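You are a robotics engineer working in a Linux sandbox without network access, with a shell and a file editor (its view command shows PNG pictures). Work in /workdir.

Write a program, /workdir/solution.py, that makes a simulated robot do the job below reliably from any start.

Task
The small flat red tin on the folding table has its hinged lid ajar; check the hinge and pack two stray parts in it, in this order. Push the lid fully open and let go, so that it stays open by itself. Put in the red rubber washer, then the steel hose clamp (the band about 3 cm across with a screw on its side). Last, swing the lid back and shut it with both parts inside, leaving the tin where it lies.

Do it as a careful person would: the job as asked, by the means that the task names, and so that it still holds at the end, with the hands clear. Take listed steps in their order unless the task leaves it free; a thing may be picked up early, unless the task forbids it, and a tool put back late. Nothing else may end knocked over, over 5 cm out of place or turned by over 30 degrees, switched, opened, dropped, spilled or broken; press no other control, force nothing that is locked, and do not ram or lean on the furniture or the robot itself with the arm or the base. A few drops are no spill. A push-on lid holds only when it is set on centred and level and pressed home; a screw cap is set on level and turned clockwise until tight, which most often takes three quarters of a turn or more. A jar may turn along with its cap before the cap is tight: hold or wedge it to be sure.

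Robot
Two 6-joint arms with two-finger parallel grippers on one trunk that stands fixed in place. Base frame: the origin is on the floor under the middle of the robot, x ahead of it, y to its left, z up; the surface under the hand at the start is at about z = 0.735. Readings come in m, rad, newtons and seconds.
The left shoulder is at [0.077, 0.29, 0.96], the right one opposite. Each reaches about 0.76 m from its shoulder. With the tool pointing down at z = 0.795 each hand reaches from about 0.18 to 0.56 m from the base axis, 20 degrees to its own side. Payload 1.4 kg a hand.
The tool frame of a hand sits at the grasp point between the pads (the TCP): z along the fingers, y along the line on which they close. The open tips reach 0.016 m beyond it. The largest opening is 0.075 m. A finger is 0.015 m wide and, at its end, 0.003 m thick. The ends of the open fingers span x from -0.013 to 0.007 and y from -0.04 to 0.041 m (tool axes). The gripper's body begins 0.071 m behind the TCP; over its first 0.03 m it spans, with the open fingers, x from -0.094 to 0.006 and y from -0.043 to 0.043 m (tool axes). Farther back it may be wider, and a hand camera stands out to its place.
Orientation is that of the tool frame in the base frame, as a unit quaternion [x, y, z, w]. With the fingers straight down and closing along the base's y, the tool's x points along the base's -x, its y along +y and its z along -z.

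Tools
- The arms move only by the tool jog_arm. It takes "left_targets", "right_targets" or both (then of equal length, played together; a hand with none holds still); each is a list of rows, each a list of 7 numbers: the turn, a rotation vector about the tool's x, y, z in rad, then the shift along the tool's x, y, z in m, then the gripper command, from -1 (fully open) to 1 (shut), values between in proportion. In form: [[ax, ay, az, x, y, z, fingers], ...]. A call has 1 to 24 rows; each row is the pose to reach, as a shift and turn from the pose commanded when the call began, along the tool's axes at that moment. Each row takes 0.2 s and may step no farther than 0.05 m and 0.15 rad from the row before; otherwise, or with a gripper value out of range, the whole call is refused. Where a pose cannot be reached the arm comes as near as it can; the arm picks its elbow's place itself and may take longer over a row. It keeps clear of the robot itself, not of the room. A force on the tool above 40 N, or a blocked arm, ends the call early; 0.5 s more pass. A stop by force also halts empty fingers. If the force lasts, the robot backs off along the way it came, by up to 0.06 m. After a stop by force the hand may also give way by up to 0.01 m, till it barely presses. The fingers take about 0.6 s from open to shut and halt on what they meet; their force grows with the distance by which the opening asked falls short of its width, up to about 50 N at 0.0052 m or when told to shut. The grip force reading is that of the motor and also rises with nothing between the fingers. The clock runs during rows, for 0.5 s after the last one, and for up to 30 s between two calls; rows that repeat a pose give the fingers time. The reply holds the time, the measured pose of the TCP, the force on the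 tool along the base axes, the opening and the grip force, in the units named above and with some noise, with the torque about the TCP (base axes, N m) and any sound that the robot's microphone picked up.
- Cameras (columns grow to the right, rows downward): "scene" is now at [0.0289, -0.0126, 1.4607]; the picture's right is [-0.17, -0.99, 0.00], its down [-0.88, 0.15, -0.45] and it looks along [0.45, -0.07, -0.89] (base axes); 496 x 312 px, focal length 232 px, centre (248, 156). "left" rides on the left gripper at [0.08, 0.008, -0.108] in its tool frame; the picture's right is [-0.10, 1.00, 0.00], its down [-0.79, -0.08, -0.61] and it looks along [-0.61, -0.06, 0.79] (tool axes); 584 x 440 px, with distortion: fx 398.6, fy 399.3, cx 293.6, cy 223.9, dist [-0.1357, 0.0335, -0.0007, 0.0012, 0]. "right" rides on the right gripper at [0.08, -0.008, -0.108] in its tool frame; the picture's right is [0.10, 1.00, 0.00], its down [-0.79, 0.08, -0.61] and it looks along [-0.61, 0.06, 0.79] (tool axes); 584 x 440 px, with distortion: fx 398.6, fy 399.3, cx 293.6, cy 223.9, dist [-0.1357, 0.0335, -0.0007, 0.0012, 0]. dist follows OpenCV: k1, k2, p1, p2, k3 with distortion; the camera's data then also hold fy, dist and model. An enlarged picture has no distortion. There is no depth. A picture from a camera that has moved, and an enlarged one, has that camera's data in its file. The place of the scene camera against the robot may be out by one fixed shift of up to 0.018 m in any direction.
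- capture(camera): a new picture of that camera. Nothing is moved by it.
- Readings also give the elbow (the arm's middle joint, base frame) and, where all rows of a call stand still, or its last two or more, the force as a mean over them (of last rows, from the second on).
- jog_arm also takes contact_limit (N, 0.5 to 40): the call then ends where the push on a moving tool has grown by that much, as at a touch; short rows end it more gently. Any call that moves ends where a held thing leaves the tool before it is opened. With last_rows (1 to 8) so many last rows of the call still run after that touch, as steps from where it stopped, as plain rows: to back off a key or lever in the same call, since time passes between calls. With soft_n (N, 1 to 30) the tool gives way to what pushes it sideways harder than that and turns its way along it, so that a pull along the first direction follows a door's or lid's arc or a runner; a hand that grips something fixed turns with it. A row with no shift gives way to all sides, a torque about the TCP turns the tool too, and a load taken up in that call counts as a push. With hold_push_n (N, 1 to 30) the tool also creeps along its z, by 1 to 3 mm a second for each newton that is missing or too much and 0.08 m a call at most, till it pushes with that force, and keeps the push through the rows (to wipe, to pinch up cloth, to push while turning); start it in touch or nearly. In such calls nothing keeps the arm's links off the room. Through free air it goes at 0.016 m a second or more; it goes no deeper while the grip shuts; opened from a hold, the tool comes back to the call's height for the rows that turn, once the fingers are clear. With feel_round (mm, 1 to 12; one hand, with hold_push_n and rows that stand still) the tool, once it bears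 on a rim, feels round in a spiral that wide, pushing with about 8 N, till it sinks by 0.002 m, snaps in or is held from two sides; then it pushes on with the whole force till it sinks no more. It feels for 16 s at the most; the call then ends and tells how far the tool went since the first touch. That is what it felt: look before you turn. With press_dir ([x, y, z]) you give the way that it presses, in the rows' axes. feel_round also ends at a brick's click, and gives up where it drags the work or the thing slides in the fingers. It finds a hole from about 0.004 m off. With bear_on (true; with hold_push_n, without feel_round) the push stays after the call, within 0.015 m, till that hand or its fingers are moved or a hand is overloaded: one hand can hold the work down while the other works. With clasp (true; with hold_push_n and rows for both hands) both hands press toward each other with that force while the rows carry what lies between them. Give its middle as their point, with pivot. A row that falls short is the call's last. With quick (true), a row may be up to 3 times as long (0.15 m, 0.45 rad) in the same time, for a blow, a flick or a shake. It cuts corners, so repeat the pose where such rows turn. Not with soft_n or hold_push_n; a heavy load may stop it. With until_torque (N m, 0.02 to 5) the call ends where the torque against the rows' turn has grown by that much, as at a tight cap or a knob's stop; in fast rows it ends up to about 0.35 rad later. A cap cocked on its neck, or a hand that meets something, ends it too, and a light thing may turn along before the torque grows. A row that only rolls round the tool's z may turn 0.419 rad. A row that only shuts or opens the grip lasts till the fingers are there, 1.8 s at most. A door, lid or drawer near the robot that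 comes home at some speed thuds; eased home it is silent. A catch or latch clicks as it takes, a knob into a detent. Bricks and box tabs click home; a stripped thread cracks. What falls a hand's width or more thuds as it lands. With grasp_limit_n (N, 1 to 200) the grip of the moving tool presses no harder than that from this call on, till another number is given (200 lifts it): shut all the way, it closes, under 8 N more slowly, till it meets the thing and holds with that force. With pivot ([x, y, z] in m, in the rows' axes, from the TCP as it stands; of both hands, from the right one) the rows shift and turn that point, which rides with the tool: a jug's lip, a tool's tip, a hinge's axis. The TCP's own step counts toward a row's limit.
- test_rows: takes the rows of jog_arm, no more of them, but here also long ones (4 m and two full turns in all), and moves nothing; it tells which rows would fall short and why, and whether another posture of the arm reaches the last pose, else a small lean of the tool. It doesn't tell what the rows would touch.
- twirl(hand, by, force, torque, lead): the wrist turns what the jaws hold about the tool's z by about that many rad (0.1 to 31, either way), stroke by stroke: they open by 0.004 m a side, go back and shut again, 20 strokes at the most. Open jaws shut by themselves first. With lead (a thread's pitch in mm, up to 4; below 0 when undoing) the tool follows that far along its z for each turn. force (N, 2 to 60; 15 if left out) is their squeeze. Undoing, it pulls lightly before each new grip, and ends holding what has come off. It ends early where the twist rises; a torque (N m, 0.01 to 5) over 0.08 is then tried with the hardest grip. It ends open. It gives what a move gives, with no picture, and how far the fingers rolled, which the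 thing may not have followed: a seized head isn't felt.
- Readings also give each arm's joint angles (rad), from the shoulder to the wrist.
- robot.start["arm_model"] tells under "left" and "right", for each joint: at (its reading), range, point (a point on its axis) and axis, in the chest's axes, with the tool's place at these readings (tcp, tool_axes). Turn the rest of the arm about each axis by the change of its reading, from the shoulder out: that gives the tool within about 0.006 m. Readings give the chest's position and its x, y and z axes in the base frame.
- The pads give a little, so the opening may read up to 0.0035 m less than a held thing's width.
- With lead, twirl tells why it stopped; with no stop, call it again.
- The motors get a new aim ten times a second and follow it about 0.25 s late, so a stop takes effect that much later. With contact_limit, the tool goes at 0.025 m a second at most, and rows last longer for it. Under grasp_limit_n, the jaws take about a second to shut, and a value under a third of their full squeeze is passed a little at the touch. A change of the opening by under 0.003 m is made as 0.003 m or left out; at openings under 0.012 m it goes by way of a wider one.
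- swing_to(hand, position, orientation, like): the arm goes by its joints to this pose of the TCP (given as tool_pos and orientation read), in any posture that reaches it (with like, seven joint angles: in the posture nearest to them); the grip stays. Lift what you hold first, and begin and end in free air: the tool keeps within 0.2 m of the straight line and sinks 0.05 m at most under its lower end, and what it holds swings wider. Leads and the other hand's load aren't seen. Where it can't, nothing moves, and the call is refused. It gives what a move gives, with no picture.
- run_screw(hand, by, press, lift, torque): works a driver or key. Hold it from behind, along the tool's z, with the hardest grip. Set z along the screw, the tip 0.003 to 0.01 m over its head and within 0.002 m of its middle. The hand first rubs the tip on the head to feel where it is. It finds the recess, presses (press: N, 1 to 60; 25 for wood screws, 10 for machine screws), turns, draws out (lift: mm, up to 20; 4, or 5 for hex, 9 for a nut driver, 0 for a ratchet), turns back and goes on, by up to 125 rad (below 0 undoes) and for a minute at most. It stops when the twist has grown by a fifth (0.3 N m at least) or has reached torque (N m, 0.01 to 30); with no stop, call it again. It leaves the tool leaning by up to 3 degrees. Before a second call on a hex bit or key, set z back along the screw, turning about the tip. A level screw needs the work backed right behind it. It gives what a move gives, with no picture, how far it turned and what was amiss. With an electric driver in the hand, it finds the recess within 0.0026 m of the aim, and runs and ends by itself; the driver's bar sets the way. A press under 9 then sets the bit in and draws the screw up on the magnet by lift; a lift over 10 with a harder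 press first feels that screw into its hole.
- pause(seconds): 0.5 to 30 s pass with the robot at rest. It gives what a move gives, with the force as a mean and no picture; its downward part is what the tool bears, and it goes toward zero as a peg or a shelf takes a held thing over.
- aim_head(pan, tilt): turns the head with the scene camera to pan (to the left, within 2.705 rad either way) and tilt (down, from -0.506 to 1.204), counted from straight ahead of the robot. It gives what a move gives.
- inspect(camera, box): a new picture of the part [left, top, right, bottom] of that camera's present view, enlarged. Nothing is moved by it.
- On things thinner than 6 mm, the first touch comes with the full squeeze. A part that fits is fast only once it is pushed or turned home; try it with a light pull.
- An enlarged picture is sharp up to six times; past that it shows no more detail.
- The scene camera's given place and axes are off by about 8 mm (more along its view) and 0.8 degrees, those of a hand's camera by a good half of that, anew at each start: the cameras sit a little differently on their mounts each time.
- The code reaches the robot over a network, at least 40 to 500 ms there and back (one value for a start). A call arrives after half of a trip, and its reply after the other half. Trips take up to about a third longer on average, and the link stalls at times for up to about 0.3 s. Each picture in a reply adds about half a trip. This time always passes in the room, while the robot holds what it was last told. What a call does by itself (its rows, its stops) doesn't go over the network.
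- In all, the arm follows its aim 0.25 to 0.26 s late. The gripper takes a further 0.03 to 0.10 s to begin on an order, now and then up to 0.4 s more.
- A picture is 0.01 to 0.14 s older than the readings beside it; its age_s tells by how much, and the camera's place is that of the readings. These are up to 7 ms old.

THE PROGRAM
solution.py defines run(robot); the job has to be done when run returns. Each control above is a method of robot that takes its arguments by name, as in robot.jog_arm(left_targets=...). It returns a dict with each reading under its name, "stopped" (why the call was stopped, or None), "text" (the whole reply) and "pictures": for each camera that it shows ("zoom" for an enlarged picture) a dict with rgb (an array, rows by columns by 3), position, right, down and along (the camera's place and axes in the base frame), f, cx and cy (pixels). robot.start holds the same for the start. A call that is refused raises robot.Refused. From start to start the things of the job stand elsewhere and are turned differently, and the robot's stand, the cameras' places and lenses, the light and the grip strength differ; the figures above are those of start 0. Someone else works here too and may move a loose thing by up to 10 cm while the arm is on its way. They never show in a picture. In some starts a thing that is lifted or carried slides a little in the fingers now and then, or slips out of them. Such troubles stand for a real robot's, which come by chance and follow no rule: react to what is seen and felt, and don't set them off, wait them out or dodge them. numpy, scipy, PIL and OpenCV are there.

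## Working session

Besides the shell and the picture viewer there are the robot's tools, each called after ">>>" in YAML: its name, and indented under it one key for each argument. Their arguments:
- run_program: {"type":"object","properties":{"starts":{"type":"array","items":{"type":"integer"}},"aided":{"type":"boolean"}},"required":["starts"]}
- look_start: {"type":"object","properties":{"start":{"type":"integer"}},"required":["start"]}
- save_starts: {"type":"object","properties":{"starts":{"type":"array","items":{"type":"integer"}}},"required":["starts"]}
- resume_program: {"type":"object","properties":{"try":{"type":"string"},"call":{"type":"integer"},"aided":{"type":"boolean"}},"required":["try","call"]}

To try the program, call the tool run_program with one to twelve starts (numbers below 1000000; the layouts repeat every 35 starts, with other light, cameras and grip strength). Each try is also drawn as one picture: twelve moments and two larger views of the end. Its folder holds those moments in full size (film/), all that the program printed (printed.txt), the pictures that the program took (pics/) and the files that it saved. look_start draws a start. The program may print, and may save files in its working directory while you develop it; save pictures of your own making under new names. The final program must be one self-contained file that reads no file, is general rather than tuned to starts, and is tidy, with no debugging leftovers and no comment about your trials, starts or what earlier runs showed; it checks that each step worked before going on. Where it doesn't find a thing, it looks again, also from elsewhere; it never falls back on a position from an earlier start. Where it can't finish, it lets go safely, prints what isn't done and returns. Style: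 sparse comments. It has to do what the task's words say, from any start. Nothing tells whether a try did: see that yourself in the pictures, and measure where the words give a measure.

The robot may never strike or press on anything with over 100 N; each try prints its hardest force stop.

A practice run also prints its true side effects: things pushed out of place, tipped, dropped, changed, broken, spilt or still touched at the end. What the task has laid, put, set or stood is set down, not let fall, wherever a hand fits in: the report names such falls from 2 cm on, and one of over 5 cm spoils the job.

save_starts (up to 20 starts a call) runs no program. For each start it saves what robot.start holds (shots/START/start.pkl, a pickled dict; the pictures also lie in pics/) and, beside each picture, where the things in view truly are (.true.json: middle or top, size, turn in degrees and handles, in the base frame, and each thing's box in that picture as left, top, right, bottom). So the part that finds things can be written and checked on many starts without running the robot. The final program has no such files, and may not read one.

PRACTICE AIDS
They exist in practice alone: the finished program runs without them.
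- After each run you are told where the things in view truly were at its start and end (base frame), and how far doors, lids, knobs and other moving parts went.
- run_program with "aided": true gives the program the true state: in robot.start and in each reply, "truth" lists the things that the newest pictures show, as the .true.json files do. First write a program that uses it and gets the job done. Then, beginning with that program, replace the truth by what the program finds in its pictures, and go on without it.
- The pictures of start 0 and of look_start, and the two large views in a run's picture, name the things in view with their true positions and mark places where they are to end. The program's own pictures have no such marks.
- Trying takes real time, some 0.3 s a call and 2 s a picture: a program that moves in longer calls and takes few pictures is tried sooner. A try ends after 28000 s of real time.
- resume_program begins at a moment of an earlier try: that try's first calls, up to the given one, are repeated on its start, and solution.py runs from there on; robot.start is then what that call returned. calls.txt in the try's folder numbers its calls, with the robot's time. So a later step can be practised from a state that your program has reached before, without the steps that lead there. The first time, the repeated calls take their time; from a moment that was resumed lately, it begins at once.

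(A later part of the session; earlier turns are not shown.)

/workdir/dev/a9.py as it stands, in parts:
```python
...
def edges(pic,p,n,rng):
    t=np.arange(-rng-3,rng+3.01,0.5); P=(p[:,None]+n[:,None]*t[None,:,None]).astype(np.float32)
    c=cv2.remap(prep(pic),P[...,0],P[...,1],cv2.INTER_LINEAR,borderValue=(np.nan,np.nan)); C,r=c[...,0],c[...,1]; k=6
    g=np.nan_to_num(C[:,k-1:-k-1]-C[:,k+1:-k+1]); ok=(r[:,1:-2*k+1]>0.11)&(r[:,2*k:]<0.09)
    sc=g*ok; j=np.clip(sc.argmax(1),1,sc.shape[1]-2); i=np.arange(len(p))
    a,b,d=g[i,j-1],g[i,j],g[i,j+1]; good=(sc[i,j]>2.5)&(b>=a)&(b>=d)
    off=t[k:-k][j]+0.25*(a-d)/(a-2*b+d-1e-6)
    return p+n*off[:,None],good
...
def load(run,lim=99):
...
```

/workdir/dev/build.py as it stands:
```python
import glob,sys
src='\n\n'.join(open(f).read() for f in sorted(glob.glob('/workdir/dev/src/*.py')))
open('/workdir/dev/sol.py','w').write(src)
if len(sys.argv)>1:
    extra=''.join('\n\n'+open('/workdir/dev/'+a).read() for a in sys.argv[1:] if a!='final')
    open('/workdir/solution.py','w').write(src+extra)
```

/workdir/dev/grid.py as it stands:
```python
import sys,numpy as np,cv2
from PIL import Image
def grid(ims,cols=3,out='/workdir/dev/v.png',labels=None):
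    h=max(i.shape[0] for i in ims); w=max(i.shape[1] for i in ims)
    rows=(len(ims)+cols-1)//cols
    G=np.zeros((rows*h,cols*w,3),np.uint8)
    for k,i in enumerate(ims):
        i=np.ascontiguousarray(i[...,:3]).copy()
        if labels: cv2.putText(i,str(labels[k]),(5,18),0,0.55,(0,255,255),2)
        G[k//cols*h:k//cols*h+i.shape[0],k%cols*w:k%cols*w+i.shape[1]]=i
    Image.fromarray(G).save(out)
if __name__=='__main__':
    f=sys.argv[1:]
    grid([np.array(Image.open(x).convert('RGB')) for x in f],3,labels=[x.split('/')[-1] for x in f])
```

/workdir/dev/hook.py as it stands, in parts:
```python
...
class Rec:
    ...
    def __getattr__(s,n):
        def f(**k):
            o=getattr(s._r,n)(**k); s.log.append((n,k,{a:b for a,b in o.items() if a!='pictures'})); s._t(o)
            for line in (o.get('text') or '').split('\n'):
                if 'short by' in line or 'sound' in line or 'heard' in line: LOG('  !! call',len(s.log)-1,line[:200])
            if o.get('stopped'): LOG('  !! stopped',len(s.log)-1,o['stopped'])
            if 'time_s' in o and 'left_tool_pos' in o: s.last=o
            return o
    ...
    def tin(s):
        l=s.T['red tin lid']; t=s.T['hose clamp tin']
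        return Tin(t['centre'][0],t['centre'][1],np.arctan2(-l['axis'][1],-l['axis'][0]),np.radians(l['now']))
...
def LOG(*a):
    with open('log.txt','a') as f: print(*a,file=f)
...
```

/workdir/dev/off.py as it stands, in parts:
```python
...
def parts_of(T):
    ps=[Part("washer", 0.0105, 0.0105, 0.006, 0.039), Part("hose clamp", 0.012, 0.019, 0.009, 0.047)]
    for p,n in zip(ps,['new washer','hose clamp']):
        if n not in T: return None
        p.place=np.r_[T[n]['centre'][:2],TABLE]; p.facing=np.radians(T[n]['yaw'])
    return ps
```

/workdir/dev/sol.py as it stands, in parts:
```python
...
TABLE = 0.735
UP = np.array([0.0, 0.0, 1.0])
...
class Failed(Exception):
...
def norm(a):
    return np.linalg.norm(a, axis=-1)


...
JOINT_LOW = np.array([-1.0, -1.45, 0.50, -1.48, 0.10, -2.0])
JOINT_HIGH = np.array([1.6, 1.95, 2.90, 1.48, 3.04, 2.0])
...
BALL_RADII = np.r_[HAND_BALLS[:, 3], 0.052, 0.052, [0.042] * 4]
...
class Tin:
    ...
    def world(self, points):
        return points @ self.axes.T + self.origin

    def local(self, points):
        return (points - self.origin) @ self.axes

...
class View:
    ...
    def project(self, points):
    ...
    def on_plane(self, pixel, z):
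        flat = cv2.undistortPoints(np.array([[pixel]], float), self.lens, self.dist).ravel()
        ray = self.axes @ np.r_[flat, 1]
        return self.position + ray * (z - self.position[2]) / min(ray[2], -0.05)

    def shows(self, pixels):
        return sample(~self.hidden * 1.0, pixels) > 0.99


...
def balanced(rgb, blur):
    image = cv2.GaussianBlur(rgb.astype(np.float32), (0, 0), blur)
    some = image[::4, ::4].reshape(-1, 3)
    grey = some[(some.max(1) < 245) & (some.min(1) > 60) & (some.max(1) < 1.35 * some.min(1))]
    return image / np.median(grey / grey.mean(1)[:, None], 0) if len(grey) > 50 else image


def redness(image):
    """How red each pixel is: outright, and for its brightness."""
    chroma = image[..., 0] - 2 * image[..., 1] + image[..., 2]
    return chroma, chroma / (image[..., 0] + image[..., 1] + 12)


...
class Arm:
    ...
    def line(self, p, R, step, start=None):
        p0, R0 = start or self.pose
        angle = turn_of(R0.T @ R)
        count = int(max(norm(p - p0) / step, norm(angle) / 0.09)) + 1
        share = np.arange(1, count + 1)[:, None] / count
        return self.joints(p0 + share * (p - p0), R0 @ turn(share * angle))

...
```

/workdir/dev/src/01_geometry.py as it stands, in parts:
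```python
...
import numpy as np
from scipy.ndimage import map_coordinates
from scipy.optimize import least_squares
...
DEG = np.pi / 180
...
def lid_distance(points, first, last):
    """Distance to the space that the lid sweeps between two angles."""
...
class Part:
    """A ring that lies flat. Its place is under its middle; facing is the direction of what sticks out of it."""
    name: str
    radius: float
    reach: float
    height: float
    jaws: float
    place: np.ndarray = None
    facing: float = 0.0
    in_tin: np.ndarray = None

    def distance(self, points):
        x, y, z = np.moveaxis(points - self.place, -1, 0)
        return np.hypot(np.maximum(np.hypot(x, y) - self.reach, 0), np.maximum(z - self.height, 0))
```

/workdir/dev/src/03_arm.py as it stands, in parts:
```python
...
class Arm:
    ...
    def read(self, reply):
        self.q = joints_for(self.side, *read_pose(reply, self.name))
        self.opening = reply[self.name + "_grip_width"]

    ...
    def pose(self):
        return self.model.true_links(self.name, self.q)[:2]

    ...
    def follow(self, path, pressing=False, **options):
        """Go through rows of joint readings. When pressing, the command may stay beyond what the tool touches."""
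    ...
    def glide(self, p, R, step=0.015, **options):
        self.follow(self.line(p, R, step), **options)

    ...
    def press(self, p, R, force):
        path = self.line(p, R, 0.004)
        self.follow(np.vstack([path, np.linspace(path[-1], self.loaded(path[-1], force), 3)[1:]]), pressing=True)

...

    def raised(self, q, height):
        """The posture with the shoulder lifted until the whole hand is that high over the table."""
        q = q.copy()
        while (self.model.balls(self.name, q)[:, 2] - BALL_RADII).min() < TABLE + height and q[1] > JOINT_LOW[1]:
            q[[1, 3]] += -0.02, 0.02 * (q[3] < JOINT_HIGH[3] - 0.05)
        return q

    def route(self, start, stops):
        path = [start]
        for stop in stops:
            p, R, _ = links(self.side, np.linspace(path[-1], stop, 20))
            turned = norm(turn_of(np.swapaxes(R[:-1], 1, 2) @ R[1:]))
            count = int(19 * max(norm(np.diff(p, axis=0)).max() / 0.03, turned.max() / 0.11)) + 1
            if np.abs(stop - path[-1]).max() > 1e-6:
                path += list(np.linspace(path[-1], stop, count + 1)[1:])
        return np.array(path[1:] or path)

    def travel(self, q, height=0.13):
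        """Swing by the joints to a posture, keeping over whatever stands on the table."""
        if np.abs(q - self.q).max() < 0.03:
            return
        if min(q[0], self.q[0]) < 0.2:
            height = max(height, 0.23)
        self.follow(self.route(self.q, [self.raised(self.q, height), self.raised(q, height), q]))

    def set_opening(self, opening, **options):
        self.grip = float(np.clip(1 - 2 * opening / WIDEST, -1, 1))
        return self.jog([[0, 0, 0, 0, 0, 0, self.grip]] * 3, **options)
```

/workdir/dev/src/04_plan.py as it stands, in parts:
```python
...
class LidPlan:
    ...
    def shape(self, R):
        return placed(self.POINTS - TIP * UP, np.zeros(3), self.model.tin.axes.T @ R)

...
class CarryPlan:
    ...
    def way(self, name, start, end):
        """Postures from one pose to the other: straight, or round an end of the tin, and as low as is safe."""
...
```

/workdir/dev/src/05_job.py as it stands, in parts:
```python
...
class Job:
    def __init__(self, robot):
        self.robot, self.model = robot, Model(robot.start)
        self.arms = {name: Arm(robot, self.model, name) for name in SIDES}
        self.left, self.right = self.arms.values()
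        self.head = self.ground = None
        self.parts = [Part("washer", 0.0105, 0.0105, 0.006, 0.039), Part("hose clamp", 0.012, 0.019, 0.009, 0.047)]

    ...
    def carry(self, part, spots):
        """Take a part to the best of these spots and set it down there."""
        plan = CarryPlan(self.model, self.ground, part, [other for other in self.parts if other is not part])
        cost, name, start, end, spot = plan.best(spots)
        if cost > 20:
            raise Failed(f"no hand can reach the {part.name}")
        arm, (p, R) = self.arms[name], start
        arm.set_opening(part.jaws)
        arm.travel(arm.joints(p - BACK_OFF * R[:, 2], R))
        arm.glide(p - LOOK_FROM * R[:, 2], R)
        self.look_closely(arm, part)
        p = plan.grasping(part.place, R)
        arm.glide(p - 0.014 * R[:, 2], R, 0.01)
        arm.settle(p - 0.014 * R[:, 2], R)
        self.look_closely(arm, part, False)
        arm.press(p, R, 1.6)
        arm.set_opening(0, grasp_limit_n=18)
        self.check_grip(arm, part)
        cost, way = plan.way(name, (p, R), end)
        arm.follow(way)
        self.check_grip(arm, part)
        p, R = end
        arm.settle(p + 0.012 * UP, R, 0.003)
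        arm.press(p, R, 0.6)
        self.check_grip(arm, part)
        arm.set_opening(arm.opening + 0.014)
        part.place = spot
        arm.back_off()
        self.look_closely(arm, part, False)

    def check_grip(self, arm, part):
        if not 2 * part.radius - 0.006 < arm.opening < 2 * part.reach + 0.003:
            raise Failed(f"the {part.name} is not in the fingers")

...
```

```bash
cd /workdir; python - <<'E'
p='dev/src/03_arm.py'; s=open(p).read()
a=s.index('    def raised('); b=s.index('    def route(')
s=s[:a]+'''    def raised(self, q, height):
        """The posture, as straight above this one as can be, that has the whole hand that high over the table."""
        steps = [[0, lift, bend, -lift - bend, 0, 0] for lift, bend in product(np.arange(-30, 6) * 0.04, np.arange(-30, 16) * 0.04)]
        options = np.vstack([q, np.clip(q + steps, JOINT_LOW + 0.02, JOINT_HIGH - 0.02)])
        balls = self.model.balls(self.name, options)
        lacking = np.maximum(TABLE + height - (balls[..., 2] - BALL_RADII).min(-1), 0)
        return options[np.argmin(20 * lacking + norm(balls[:, 0, :2] - balls[0, 0, :2]) + 0.04 * norm(options - q))]

'''+s[b:]
s=s.replace('''        self.follow(self.route(self.q, [self.raised(self.q, height), self.raised(q, height), q]))
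''','''        first, last = self.raised(self.q, height), self.raised(q, height)
        self.follow(self.route(self.q, [first, self.raised((first + last) / 2, height), last, q]))
        if np.abs(q - self.q).max() > 0.1:
            raise Failed(f"the {self.name} arm did not get through")
''')
open(p,'w').write(s)
p='dev/src/05_job.py'; s=open(p).read()
s=s.replace('''        arm.set_opening(0, grasp_limit_n=18)
''','''        too_high = np.clip(arm.pose[0][2] - p[2], -0.002, 0.004)
        arm.set_opening(0, grasp_limit_n=18)
''')
s=s.replace('''        arm.press(p, R, 0.6)
        self.check_grip(arm, part)
        arm.set_opening(arm.opening + 0.014)
''','''        arm.glide(p + (too_high + 0.002) * UP, R, 0.004)
        self.check_grip(arm, part)
        arm.set_opening(arm.opening + 0.014)
''')
open(p,'w').write(s)
p='dev/hook.py'; s=open(p).read()
s=s.replace("            if 'time_s' in o and","""            if 'red tin lid' in s.T and 'hose clamp tin' in s.T:
                c=s.tin(); c=np.array([c.x,c.y,0.05*np.unwrap([0,c.yaw-getattr(s,'y0',c.yaw)])[1]]); s.y0=getattr(s,'y0',s.tin().yaw)
                if np.abs(c-getattr(s,'c0',c)).max()>0.0016: LOG('  >> tin moved',np.round((c-s.c0)*[1e3,1e3,1146],1),'call',len(s.log)-1,[f.name for f in traceback.extract_stack()[-6:-1]])
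                s.c0=c
            if 'time_s' in o and""")
open(p,'w').write(s)
E
python dev/build.py hook.py x_aided.py; cat > dev/v1.py <<'E'
from off import *
from grid import grid
ims=[];lab=[]
for run in ['014_start2','017_start7','017_start0','017_start17','017_start20']:
    out=pickle.load(open(f'/workdir/runs/{run}/views.pkl','rb'))
    sel=[o for o in out if o[0].startswith('hose clamp')][-3:]+[o for o in out if o[0]=='in tin'][-1:]+[o for o in out if o[0].startswith('washer')][-3::2]
    for k,v,T,st in sel: ims.append(cv2.resize(v['rgb'],(292,220),interpolation=cv2.INTER_AREA)); lab.append(run[9:]+' '+k)
grid(ims,6,labels=lab)
E
cd dev; python v1.py
```

```text
(no output)
```

View /workdir/dev/v.png

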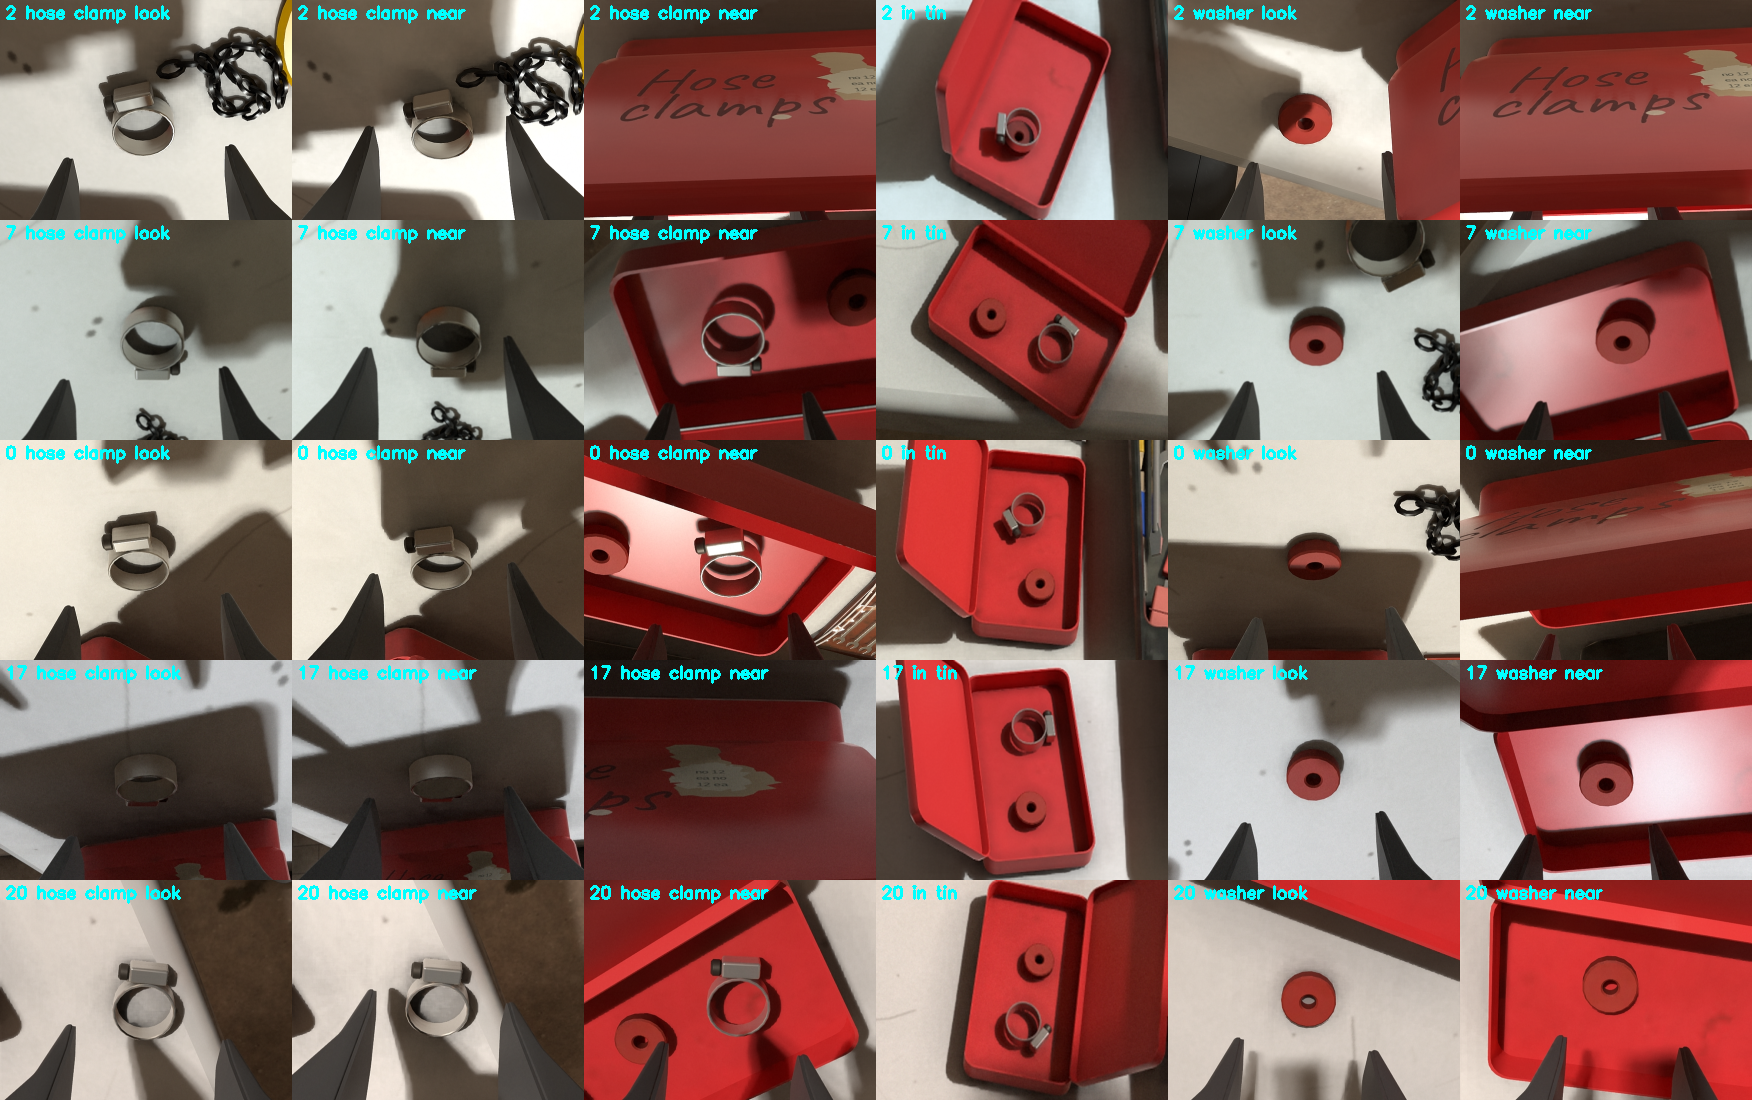

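```bash
cd /workdir/dev; cat > data.py <<'E'
from off import *
TN={'washer':'new washer','hose clamp':'hose clamp'}
def ttin(T):
    l=T['red tin lid']; t=T['hose clamp tin']
    return Tin(t['centre'][0],t['centre'][1],np.arctan2(-l['axis'][1],-l['axis'][0]),np.radians(l['now']))
def load(run):
    out=pickle.load(open(f'/workdir/runs/{run}/views.pkl','rb')); res=[]
    if not out: return res
    est,tru=Tin(*out[0][3][42:]),ttin(out[0][2]); last={}
    for k,v,T,st in out[:4]: last.update(T)
    for k,v,T,st in out:
        P={}
        for n,tn in TN.items():
            t=T.get(tn) or last.get(tn)
            if t is None: continue
            c=np.array(t['centre']); c[2]-=0.003 if n=='washer' else 0.0045
            P[n]=(est.world(tru.local(c)),np.radians(t['yaw']),t['tilt'])
        res.append((k,View(**v),P,Tin(*st[42:]),T))
    return res
def overhead(view,middle,half,cell=0.0005):
    g=np.arange(-half,half+1e-9,cell); pts=middle+np.stack([*np.meshgrid(g,g,indexing='ij'),np.zeros((len(g),)*2)],-1)
    return cv2.remap(view.rgb,view.project(pts).astype(np.float32),None,cv2.INTER_LINEAR)
E
cat > v2.py <<'E'
from data import *
from grid import grid
ims=[];lab=[]
for run in ['014_start2','017_start7','017_start0','017_start20']:
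    for k,v,P,tin,T in load(run):
        if k in('hose clamp look',):
            p,yaw,_=P['hose clamp']; im=overhead(v,p+0.009*UP,0.025,0.000125)
            im=cv2.warpAffine(im,cv2.getRotationMatrix2D((200,200),-np.degrees(yaw),1),(401,401))
            for r in (96,): cv2.circle(im,(200,200),r,(0,255,0),1)
            for g in range(0,401,40): cv2.line(im,(g,0),(g,6),(0,255,0)); cv2.line(im,(0,g),(6,g),(0,255,0))
            ims.append(im); lab.append(run[9:])
grid(ims[:4],4,labels=lab)
E
python v2.py
```

```text
(no output)
```

View /workdir/dev/v.png

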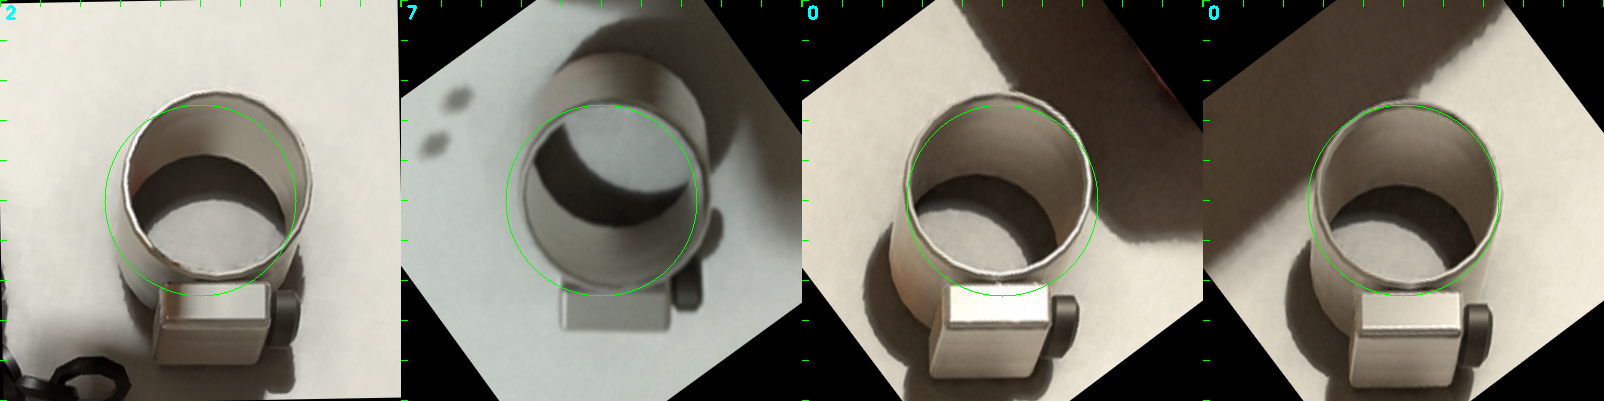

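```bash
cd /workdir; git mv 2>/dev/null; mv dev/src/03_arm.py dev/src/04_arm.py; mv dev/src/04_plan.py dev/src/05_plan.py; mv dev/src/05_job.py dev/src/06_job.py; cat > dev/src/03_parts.py <<'E'
# ---------------------------------------------------------------- finding the parts

CELL = 0.0005


def overhead(view, points):
    """The picture as it falls on a grid of points, and where it shows them."""
    pixels = view.project(points).astype(np.float32)
    shown = cv2.remap(np.uint8(~view.hidden), pixels, None, cv2.INTER_NEAREST) > 0
    return cv2.remap(balanced(view.rgb, 0.6), pixels, None, cv2.INTER_LINEAR, borderMode=cv2.BORDER_REPLICATE), shown


def level_grid(middle, half, cell):
    steps = np.arange(-round(half / cell), round(half / cell) + 1) * cell
    return middle + np.stack(np.meshgrid(steps, steps, [0.0], indexing="ij"), -1)[:, :, 0]


def edge_field(image):
    """Edge normals as complex numbers of twice their angle, of near unit size in light and shadow alike."""
    dx, dy = np.gradient(np.log(cv2.GaussianBlur(image, (0, 0), 0.8) + 20), axis=(0, 1))
    slope = dx + 1j * dy
    return (slope**2).sum(-1) / ((np.abs(slope) ** 2).sum(-1) + 0.02**2)


def edge_match(field, points, normals):
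    """For each middle, how well edges run through these points (complex, in metres) across these normals."""
    kernel = np.zeros((101, 101), complex)
    cells = np.round(np.array([points.real, points.imag]) / CELL).astype(int) + 50
    np.add.at(kernel, tuple(np.clip(cells, 0, 100)), normals**2 / len(points))
    return cv2.filter2D(field.real, -1, kernel.real.astype(np.float32)) + cv2.filter2D(field.imag, -1, kernel.imag.astype(np.float32))


def ring_map(view, part, middle, half):
    """How much each point round the middle looks like the part lying there: grid, score, edges."""
    grid = level_grid(middle + part.height * UP, half, CELL)
    image, shown = overhead(view, grid)
    field = edge_field(image) * shown
    eye = view.position - middle
    foot, ring = part.height * complex(*eye[:2]) / eye[2], np.exp(2j * np.pi * np.arange(120) / 120)
    near = ring[(ring / foot).real > 0.2 / abs(foot)]
    far = ring[np.abs(part.bore * ring + foot) < part.bore - 0.001]
    arcs = [(0, part.radius, ring), (0, part.bore, ring[::2]), (foot, part.radius, near[::2]), (foot, part.bore, far[::2])]
    score = edge_match(field, np.concatenate([at + r * arc for at, r, arc in arcs]), np.concatenate([arc for *_, arc in arcs]))
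    distance = norm(level_grid(np.zeros(3), 0.015, CELL))
    face = np.float32(np.abs(distance - (part.radius + part.bore) / 2) < max((part.radius - part.bore) / 3, CELL))
    red = cv2.filter2D(np.clip(redness(image)[1] / 0.15, 0, 1), -1, face / face.sum())
    return grid, score * (red if part.red else 1 - 0.7 * red), field


def housing_match(field, part, at):
    """How plainly a screw housing sticks out of the ring at this cell, and which way."""
    side, across = np.linspace(part.radius + 0.001, part.reach - 0.0015, 10), np.linspace(-0.006, 0.006, 14)
    points = np.r_[side + 0.0068j, side - 0.0068j, part.reach - 0.0012 + 1j * across]
    turns = np.exp(1j * np.arange(0, 360, 5) * DEG)[:, None]
    cells = turns * points / CELL + complex(*at)
    found = map_coordinates(field, [cells.real, cells.imag], order=1)
    score = (found / (turns * np.repeat([1j, 1], [20, 14])) ** 2).real.mean(1)
    return score.max(), np.angle(turns[score.argmax(), 0])


def sightings(view, part, middle, half):
    """The likeliest places of the part in a calibrated view, as (score, place, facing), the best first."""
    grid, score, _ = ring_map(view, part, middle, half + 0.02)
    peaks = np.argwhere((score == cv2.dilate(score, np.ones((21, 21)))) & (score > 0.15))
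    found = []
    for peak in sorted(peaks, key=lambda peak: -score[tuple(peak)])[:8]:
        close, fine, field = ring_map(view, part, grid[tuple(peak)] - part.height * UP, 0.034)
        at = np.array(np.unravel_index(fine[52:-52, 52:-52].argmax(), (len(fine) - 104,) * 2)) + 52
        housing, facing = housing_match(field, part, at) if part.reach > part.radius else (fine[tuple(at)], 0.0)
        found.append((0.65 * fine[tuple(at)] + 0.35 * housing, close[tuple(at)] - part.height * UP, facing))
    return sorted(found, key=lambda sighting: -sighting[0])
E
python - <<'E'
p='/workdir/dev/src/01_geometry.py'; s=open(p).read()
s=s.replace('''    name: str
    radius: float
    reach: float
''','''    name: str
    red: bool
    bore: float
    radius: float
    reach: float
''')
open(p,'w').write(s)
p='/workdir/dev/src/06_job.py'; s=open(p).read()
s=s.replace('''[Part("washer", 0.0105, 0.0105, 0.006, 0.039), Part("hose clamp", 0.012, 0.019, 0.009, 0.047)]''','''[Part("washer", red=True, bore=0.0028, radius=0.0105, reach=0.0105, height=0.006, jaws=0.039),
                      Part("hose clamp", red=False, bore=0.011, radius=0.012, reach=0.019, height=0.009, jaws=0.047)]''')
open(p,'w').write(s)
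p='/workdir/dev/off.py'; s=open(p).read()
s=s.replace('''ps=[Part("washer", 0.0105, 0.0105, 0.006, 0.039), Part("hose clamp", 0.012, 0.019, 0.009, 0.047)]''','ps=new_parts()')
s+='''def new_parts(): return [Part("washer", True, 0.0028, 0.0105, 0.0105, 0.006, 0.039), Part("hose clamp", False, 0.011, 0.012, 0.019, 0.009, 0.047)]
'''
open(p,'w').write(s)
E
python dev/build.py hook.py x_aided.py; cd dev; cat > d1.py <<'E'
from data import *
rows=[]
for run in sys.argv[1:]:
    for i,(k,v,P,tin,T) in enumerate(load(run)):
        mid=v.on_plane(np.array(v.rgb.shape[1::-1])/2,TABLE); half=0.19 if 'tile' in k else 0.06
        for part in new_parts():
            if part.name not in P: continue
            p,yaw,tilt=P[part.name]; px=v.project(p[None]+[[0.012,0.012,0],[-0.012,-0.012,0],[0.012,-0.012,0],[-0.012,0.012,0]])
            vis=v.shows(px).all() and lid_distance(tin.local(np.linspace(p,v.position,400)),tin.lid,tin.lid).min()>0.006
            m=mid.copy(); m[2]=p[2] if 'tile' not in k else TABLE
            t=time.time(); F=sightings(v,part,m,half); t=time.time()-t
            good=[f for f in F if norm(f[1][:2]-p[:2])<0.008]; bad=[f for f in F if norm(f[1][:2]-p[:2])>0.02]
            rows.append((run,i,k,part.name,vis,good[0][0] if good else 0,(good[0][1]-p)[:2]*1e3 if good else None,np.degrees((good[0][2]-yaw+np.pi)%(2*np.pi)-np.pi) if good else 0,bad[0][0] if bad else 0,bad[0][1] if bad else None,t))
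pickle.dump(rows,open('d1.pkl','wb'))
for n in TN:
    for kind in ('tile','in tin','look','near'):
        R=[r for r in rows if r[3]==n and r[2].endswith(kind)]; V=[r for r in R if r[4]]
        print(n,kind,'true',np.round(sorted(r[5] for r in V)[:9],2),len(V),'false',np.round(sorted(r[8] for r in R)[-4:],2),'err',np.round(sorted(norm(r[6]) for r in V if r[6] is not None)[-3:],1),'facing',np.round(sorted(abs(r[7]) for r in V)[-4:]) if n!='washer' else '')
print('t',max(r[-1] for r in rows))
E
python d1.py 014_start2 014_start4 017_start7 017_start0 017_start13 017_start17 017_start20
```

```text
washer tile true [0.77 0.78 0.79 0.8  0.8  0.84 0.87 0.87 0.88] 16 false [0.36 0.36 0.36 0.42] err [1.3 1.4 1.5] facing 
washer in tin true [0.73 0.79 0.79 0.79 0.8  0.81 0.83 0.84 0.84] 10 false [0.55 0.56 0.62 0.66] err [1.5 1.7 2.2] facing 
washer look true [0.79 0.85 0.91 0.91 0.93 0.93] 6 false [0.18 0.22 0.24 0.26] err [1.8 1.9 2.2] facing 
washer near true [0.82 0.83 0.84 0.85 0.85 0.87 0.87 0.9  0.9 ] 10 false [0.42 0.44 0.56 0.59] err [2.1 2.7 2.9] facing 
hose clamp tile true [0.54 0.55 0.58 0.59 0.61 0.64 0.65 0.67 0.68] 23 false [0.7  0.7  0.71 0.72] err [4.1 4.2 4.5] facing [ 9. 71. 71. 71.]
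hose clamp in tin true [0.33 0.44 0.46 0.47 0.5 ] 5 false [0.28 0.28 0.29 0.29] err [2.5 3.5 3.8] facing [2. 3. 3. 4.]
hose clamp look true [0.5  0.63 0.74 0.74 0.77 0.78] 6 false [0.41 0.43 0.43 0.49] err [2.6 3.9 5.3] facing [1. 1. 2. 3.]
hose clamp near true [0.45 0.6  0.64 0.64 0.69 0.72 0.72 0.73 0.73] 10 false [0.45 0.45 0.46 0.47] err [4.6 4.6 6.4] facing [2. 2. 2. 4.]
t 0.3738417625427246
```

```bash
cd /workdir/dev; cat > v3.py <<'E'
from data import *
from grid import grid
rows=pickle.load(open('d1.pkl','rb')); name=sys.argv[1]; part=[p for p in new_parts() if p.name==name][0]
R=[r for r in rows if r[3]==name]; D={}
def show(r,p,facing=None):
    if r[0] not in D: D[r[0]]=load(r[0])
    v=D[r[0]][r[1]][1]; im=overhead(v,p+part.height*UP,0.027,0.00027)
    for a in np.arange(0,360,20)*DEG: cv2.circle(im,(int(100+np.sin(a)*part.radius/0.00027),int(100+np.cos(a)*part.radius/0.00027)),1,(0,255,0),-1)
    if facing is not None: cv2.line(im,(100,100),(int(100+np.sin(facing)*40),int(100+np.cos(facing)*40)),(0,255,0))
    return im
ims=[];lab=[]
for r in sorted([r for r in R if r[9] is not None],key=lambda r:-r[8])[:40:5]: ims.append(show(r,r[9])); lab.append('F %.2f %s %s'%(r[8],r[0][9:],r[2][-4:]))
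V=[r for r in R if r[4] and r[6] is not None]
for r in sorted(V,key=lambda r:r[5])[:8]+sorted(V,key=lambda r:-norm(r[6]))[:8]:
    if r[0] not in D: D[r[0]]=load(r[0])
    p,yaw,_=D[r[0]][r[1]][2][name]; ims.append(show(r,p+np.r_[r[6],0]/1e3,yaw+r[7]*DEG)); lab.append('%.2f e%.1f %s %s'%(r[5],norm(r[6]),r[0][9:],r[2][-4:]))
grid(ims,8,labels=lab)
E
python v3.py 'hose clamp'
```

```text
(no output)
```

View /workdir/dev/v.png

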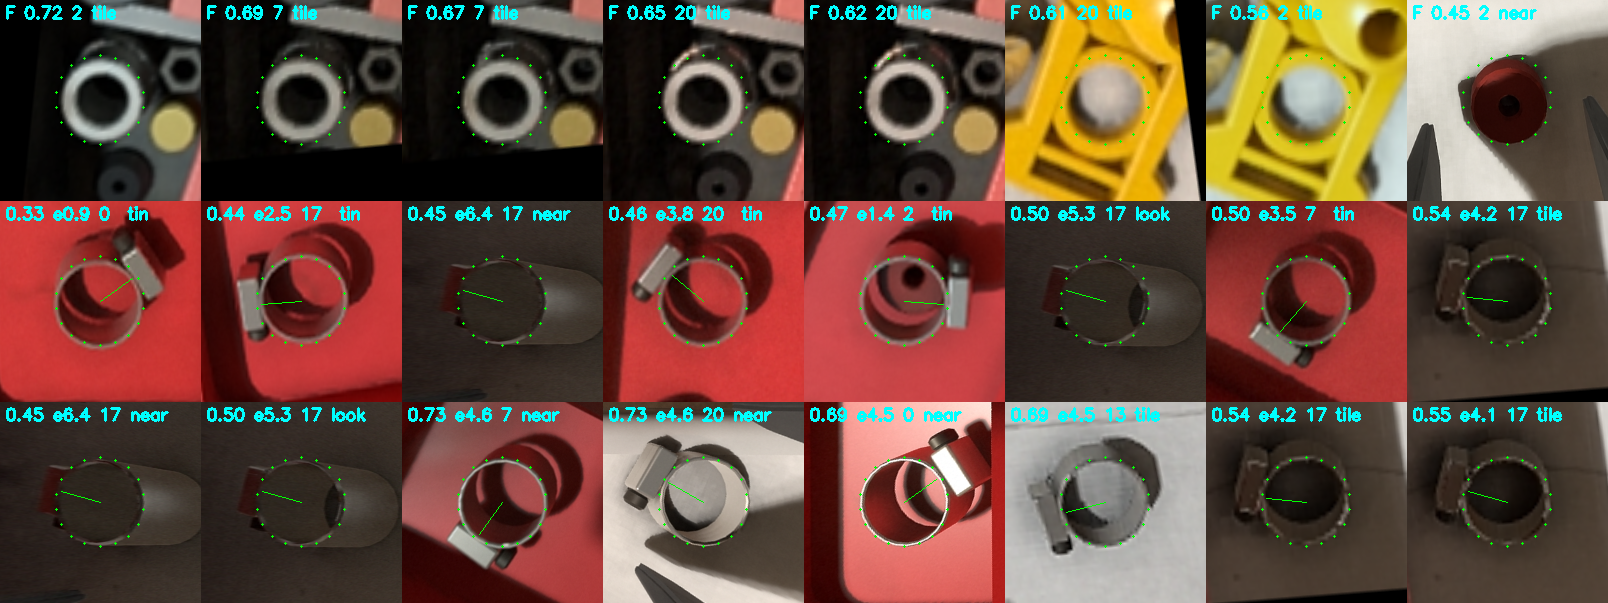

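```bash
cd /workdir/dev; cat > g1.py <<'E'
from data import *
from grid import grid
import sol
ims=[];lab=[]
for run in sys.argv[1:]:
    D=load(run); G=level_grid(np.array([0.43,0.03,TABLE]),0.33,0.0015)[50:-50]
    M=np.zeros(G.shape,np.float32); 
    for k,v,P,tin,T in D[:4]:
        im,sh=sol.overhead(v,G); M[sh]=im[sh]
    ims.append(np.uint8(np.clip(M,0,255))[::-1,::-1]); lab.append(run[9:])
grid(ims,4,labels=lab)
E
python g1.py 014_start2 014_start4 017_start7 017_start0 017_start13 017_start17 017_start20
```

```text
(no output)
```

View /workdir/dev/v.png

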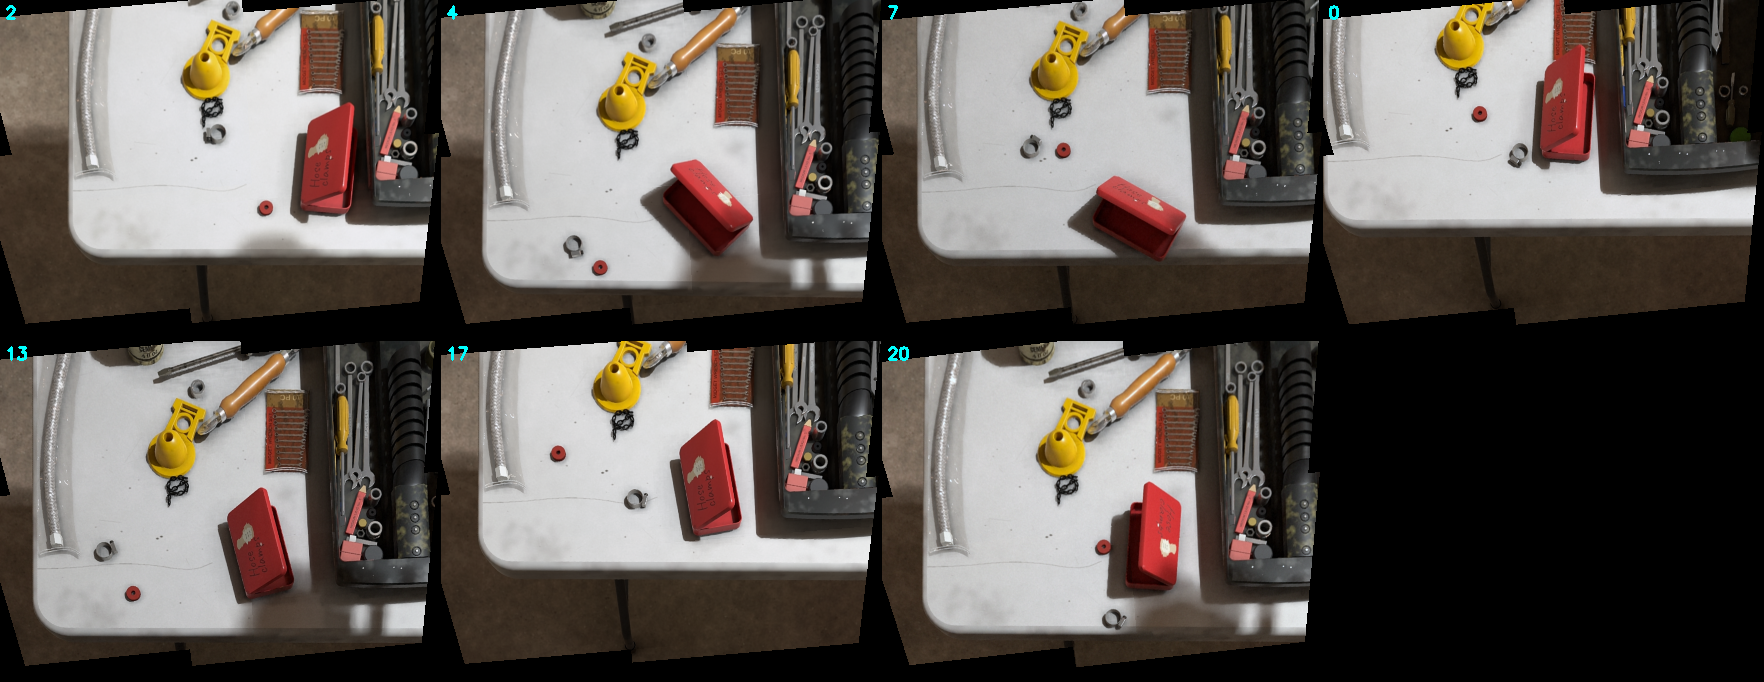

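```bash
cd /workdir; cat >> dev/src/03_parts.py <<'E'


def disc(diameter, cell):
    return cv2.getStructuringElement(cv2.MORPH_ELLIPSE, (int(diameter / cell) | 1,) * 2)


class Ground:
    """A map of the table within reach: where it is bare, and how high other things on it may stand."""
    CELL = 0.002
    GRID = level_grid(np.array([0.45, 0.0, TABLE]), 0.45, CELL)

    def __init__(self):
        self.colours = np.full(self.GRID.shape, np.nan)

    def add(self, view, known):
        """Take in what a calibrated view shows, but for the things with these corners."""
        hidden = np.uint8(view.hidden)
        for corners in known:
            hull = cv2.convexHull(np.int32(view.project(corners)))
            cv2.polylines(cv2.fillConvexPoly(hidden, hull, 1), [hull], True, 1, 7)
        image, shown = overhead(replace(view, hidden=hidden > 0), self.GRID)
        self.colours[shown] = image[shown]

    def classify(self):
        seen = np.isfinite(self.colours[..., 0])
        colours = np.nan_to_num(self.colours) + 1
        light = colours.mean(-1) / np.percentile(colours.mean(-1)[seen], 85)
        tint = 1 - colours.min(-1) / colours.max(-1)
        # Shadows on the table are warm in tone and never quite black.
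        cold = colours[..., 0] < 1.07 * colours[..., 2]
        dark = seen & ((light < 0.15) | (light < 0.42) & cold)
        things = np.uint8(dark | seen & (tint > 0.55) & (colours.max(-1) > 70))
        things = cv2.morphologyEx(cv2.medianBlur(things, 3), cv2.MORPH_CLOSE, disc(0.01, self.CELL))
        solid = cv2.morphologyEx(things, cv2.MORPH_CLOSE, disc(0.03, self.CELL))
        wide = cv2.morphologyEx(solid, cv2.MORPH_OPEN, disc(0.04, self.CELL))
        self.levels = [(0.012, self.beyond(things)), (0.048, self.beyond(wide))]
        self.inside_bare = -self.beyond(cv2.morphologyEx(np.uint8(seen & (light > 0.55) & (tint < 0.25)), cv2.MORPH_CLOSE, disc(0.01, self.CELL)))

    def beyond(self, mask):
        return self.CELL * (distance_transform_edt(mask == 0) - distance_transform_edt(mask))

    def at(self, field, points):
        return map_coordinates(field, np.moveaxis((points - self.GRID[0, 0])[..., :2] / self.CELL, -1, 0), order=1, mode="nearest")

    def clearance(self, points):
        gaps = [np.array([self.at(field, points), points[..., 2] - TABLE - height]) for height, field in self.levels]
        return np.min([np.hypot(*np.maximum(gap, 0)) + np.minimum(gap.max(0), 0) for gap in gaps], 0)
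E
sed -i 's/from scipy.ndimage import map_coordinates/from scipy.ndimage import distance_transform_edt, map_coordinates/' dev/src/01_geometry.py
cat >> dev/src/01_geometry.py <<'E'

    def corners(self):
        return self.place + list(product([-self.reach, self.reach], [-self.reach, self.reach], [0, self.height]))
E
python dev/build.py hook.py x_aided.py; cd dev; cat >> data.py <<'E'
def ground_of(D):
    g=Ground(); ps=new_parts()
    for p in ps: p.place=D[3][2][p.name][0]*[1,1,0]+TABLE*UP; p.facing=D[3][2][p.name][1]
    for k,v,P,tin,T in D[:4]: g.add(v,[tin.corners()]+[p.corners() for p in ps])
    g.classify(); return g,ps
E
cat > g2.py <<'E'
from data import *
from grid import grid
ims=[];lab=[]
for run in sys.argv[1:]:
    D=load(run); g,ps=ground_of(D)
    im=cv2.resize(np.uint8(np.clip(np.nan_to_num(g.colours)*1.2,0,255)),None,fx=1.5,fy=1.5)
    for f,c in [(-g.inside_bare,(0,120,255)),(g.levels[0][1],(0,255,0)),(g.levels[1][1],(255,0,255))]:
        cs,_=cv2.findContours(np.uint8(cv2.resize(f,None,fx=1.5,fy=1.5)<0),cv2.RETR_LIST,cv2.CHAIN_APPROX_NONE); cv2.drawContours(im,cs,-1,c,1)
    tin=D[0][3]; cv2.polylines(im,[np.int32((tin.corners()[40:60]-g.GRID[0,0])[:,1::-1]/g.CELL*1.5)],True,(255,255,0))
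    ims.append(im[150:490,130:570][::-1,::-1]); lab.append(run[9:]+' gap %.0f'%(1e3*g.at(g.levels[1][1],tin.corners()[40:60]).min()))
grid(ims,4,labels=lab)
E
python g2.py 014_start2 014_start4 017_start7 017_start0 017_start13 017_start17 017_start20
```

```text
(no output)
```

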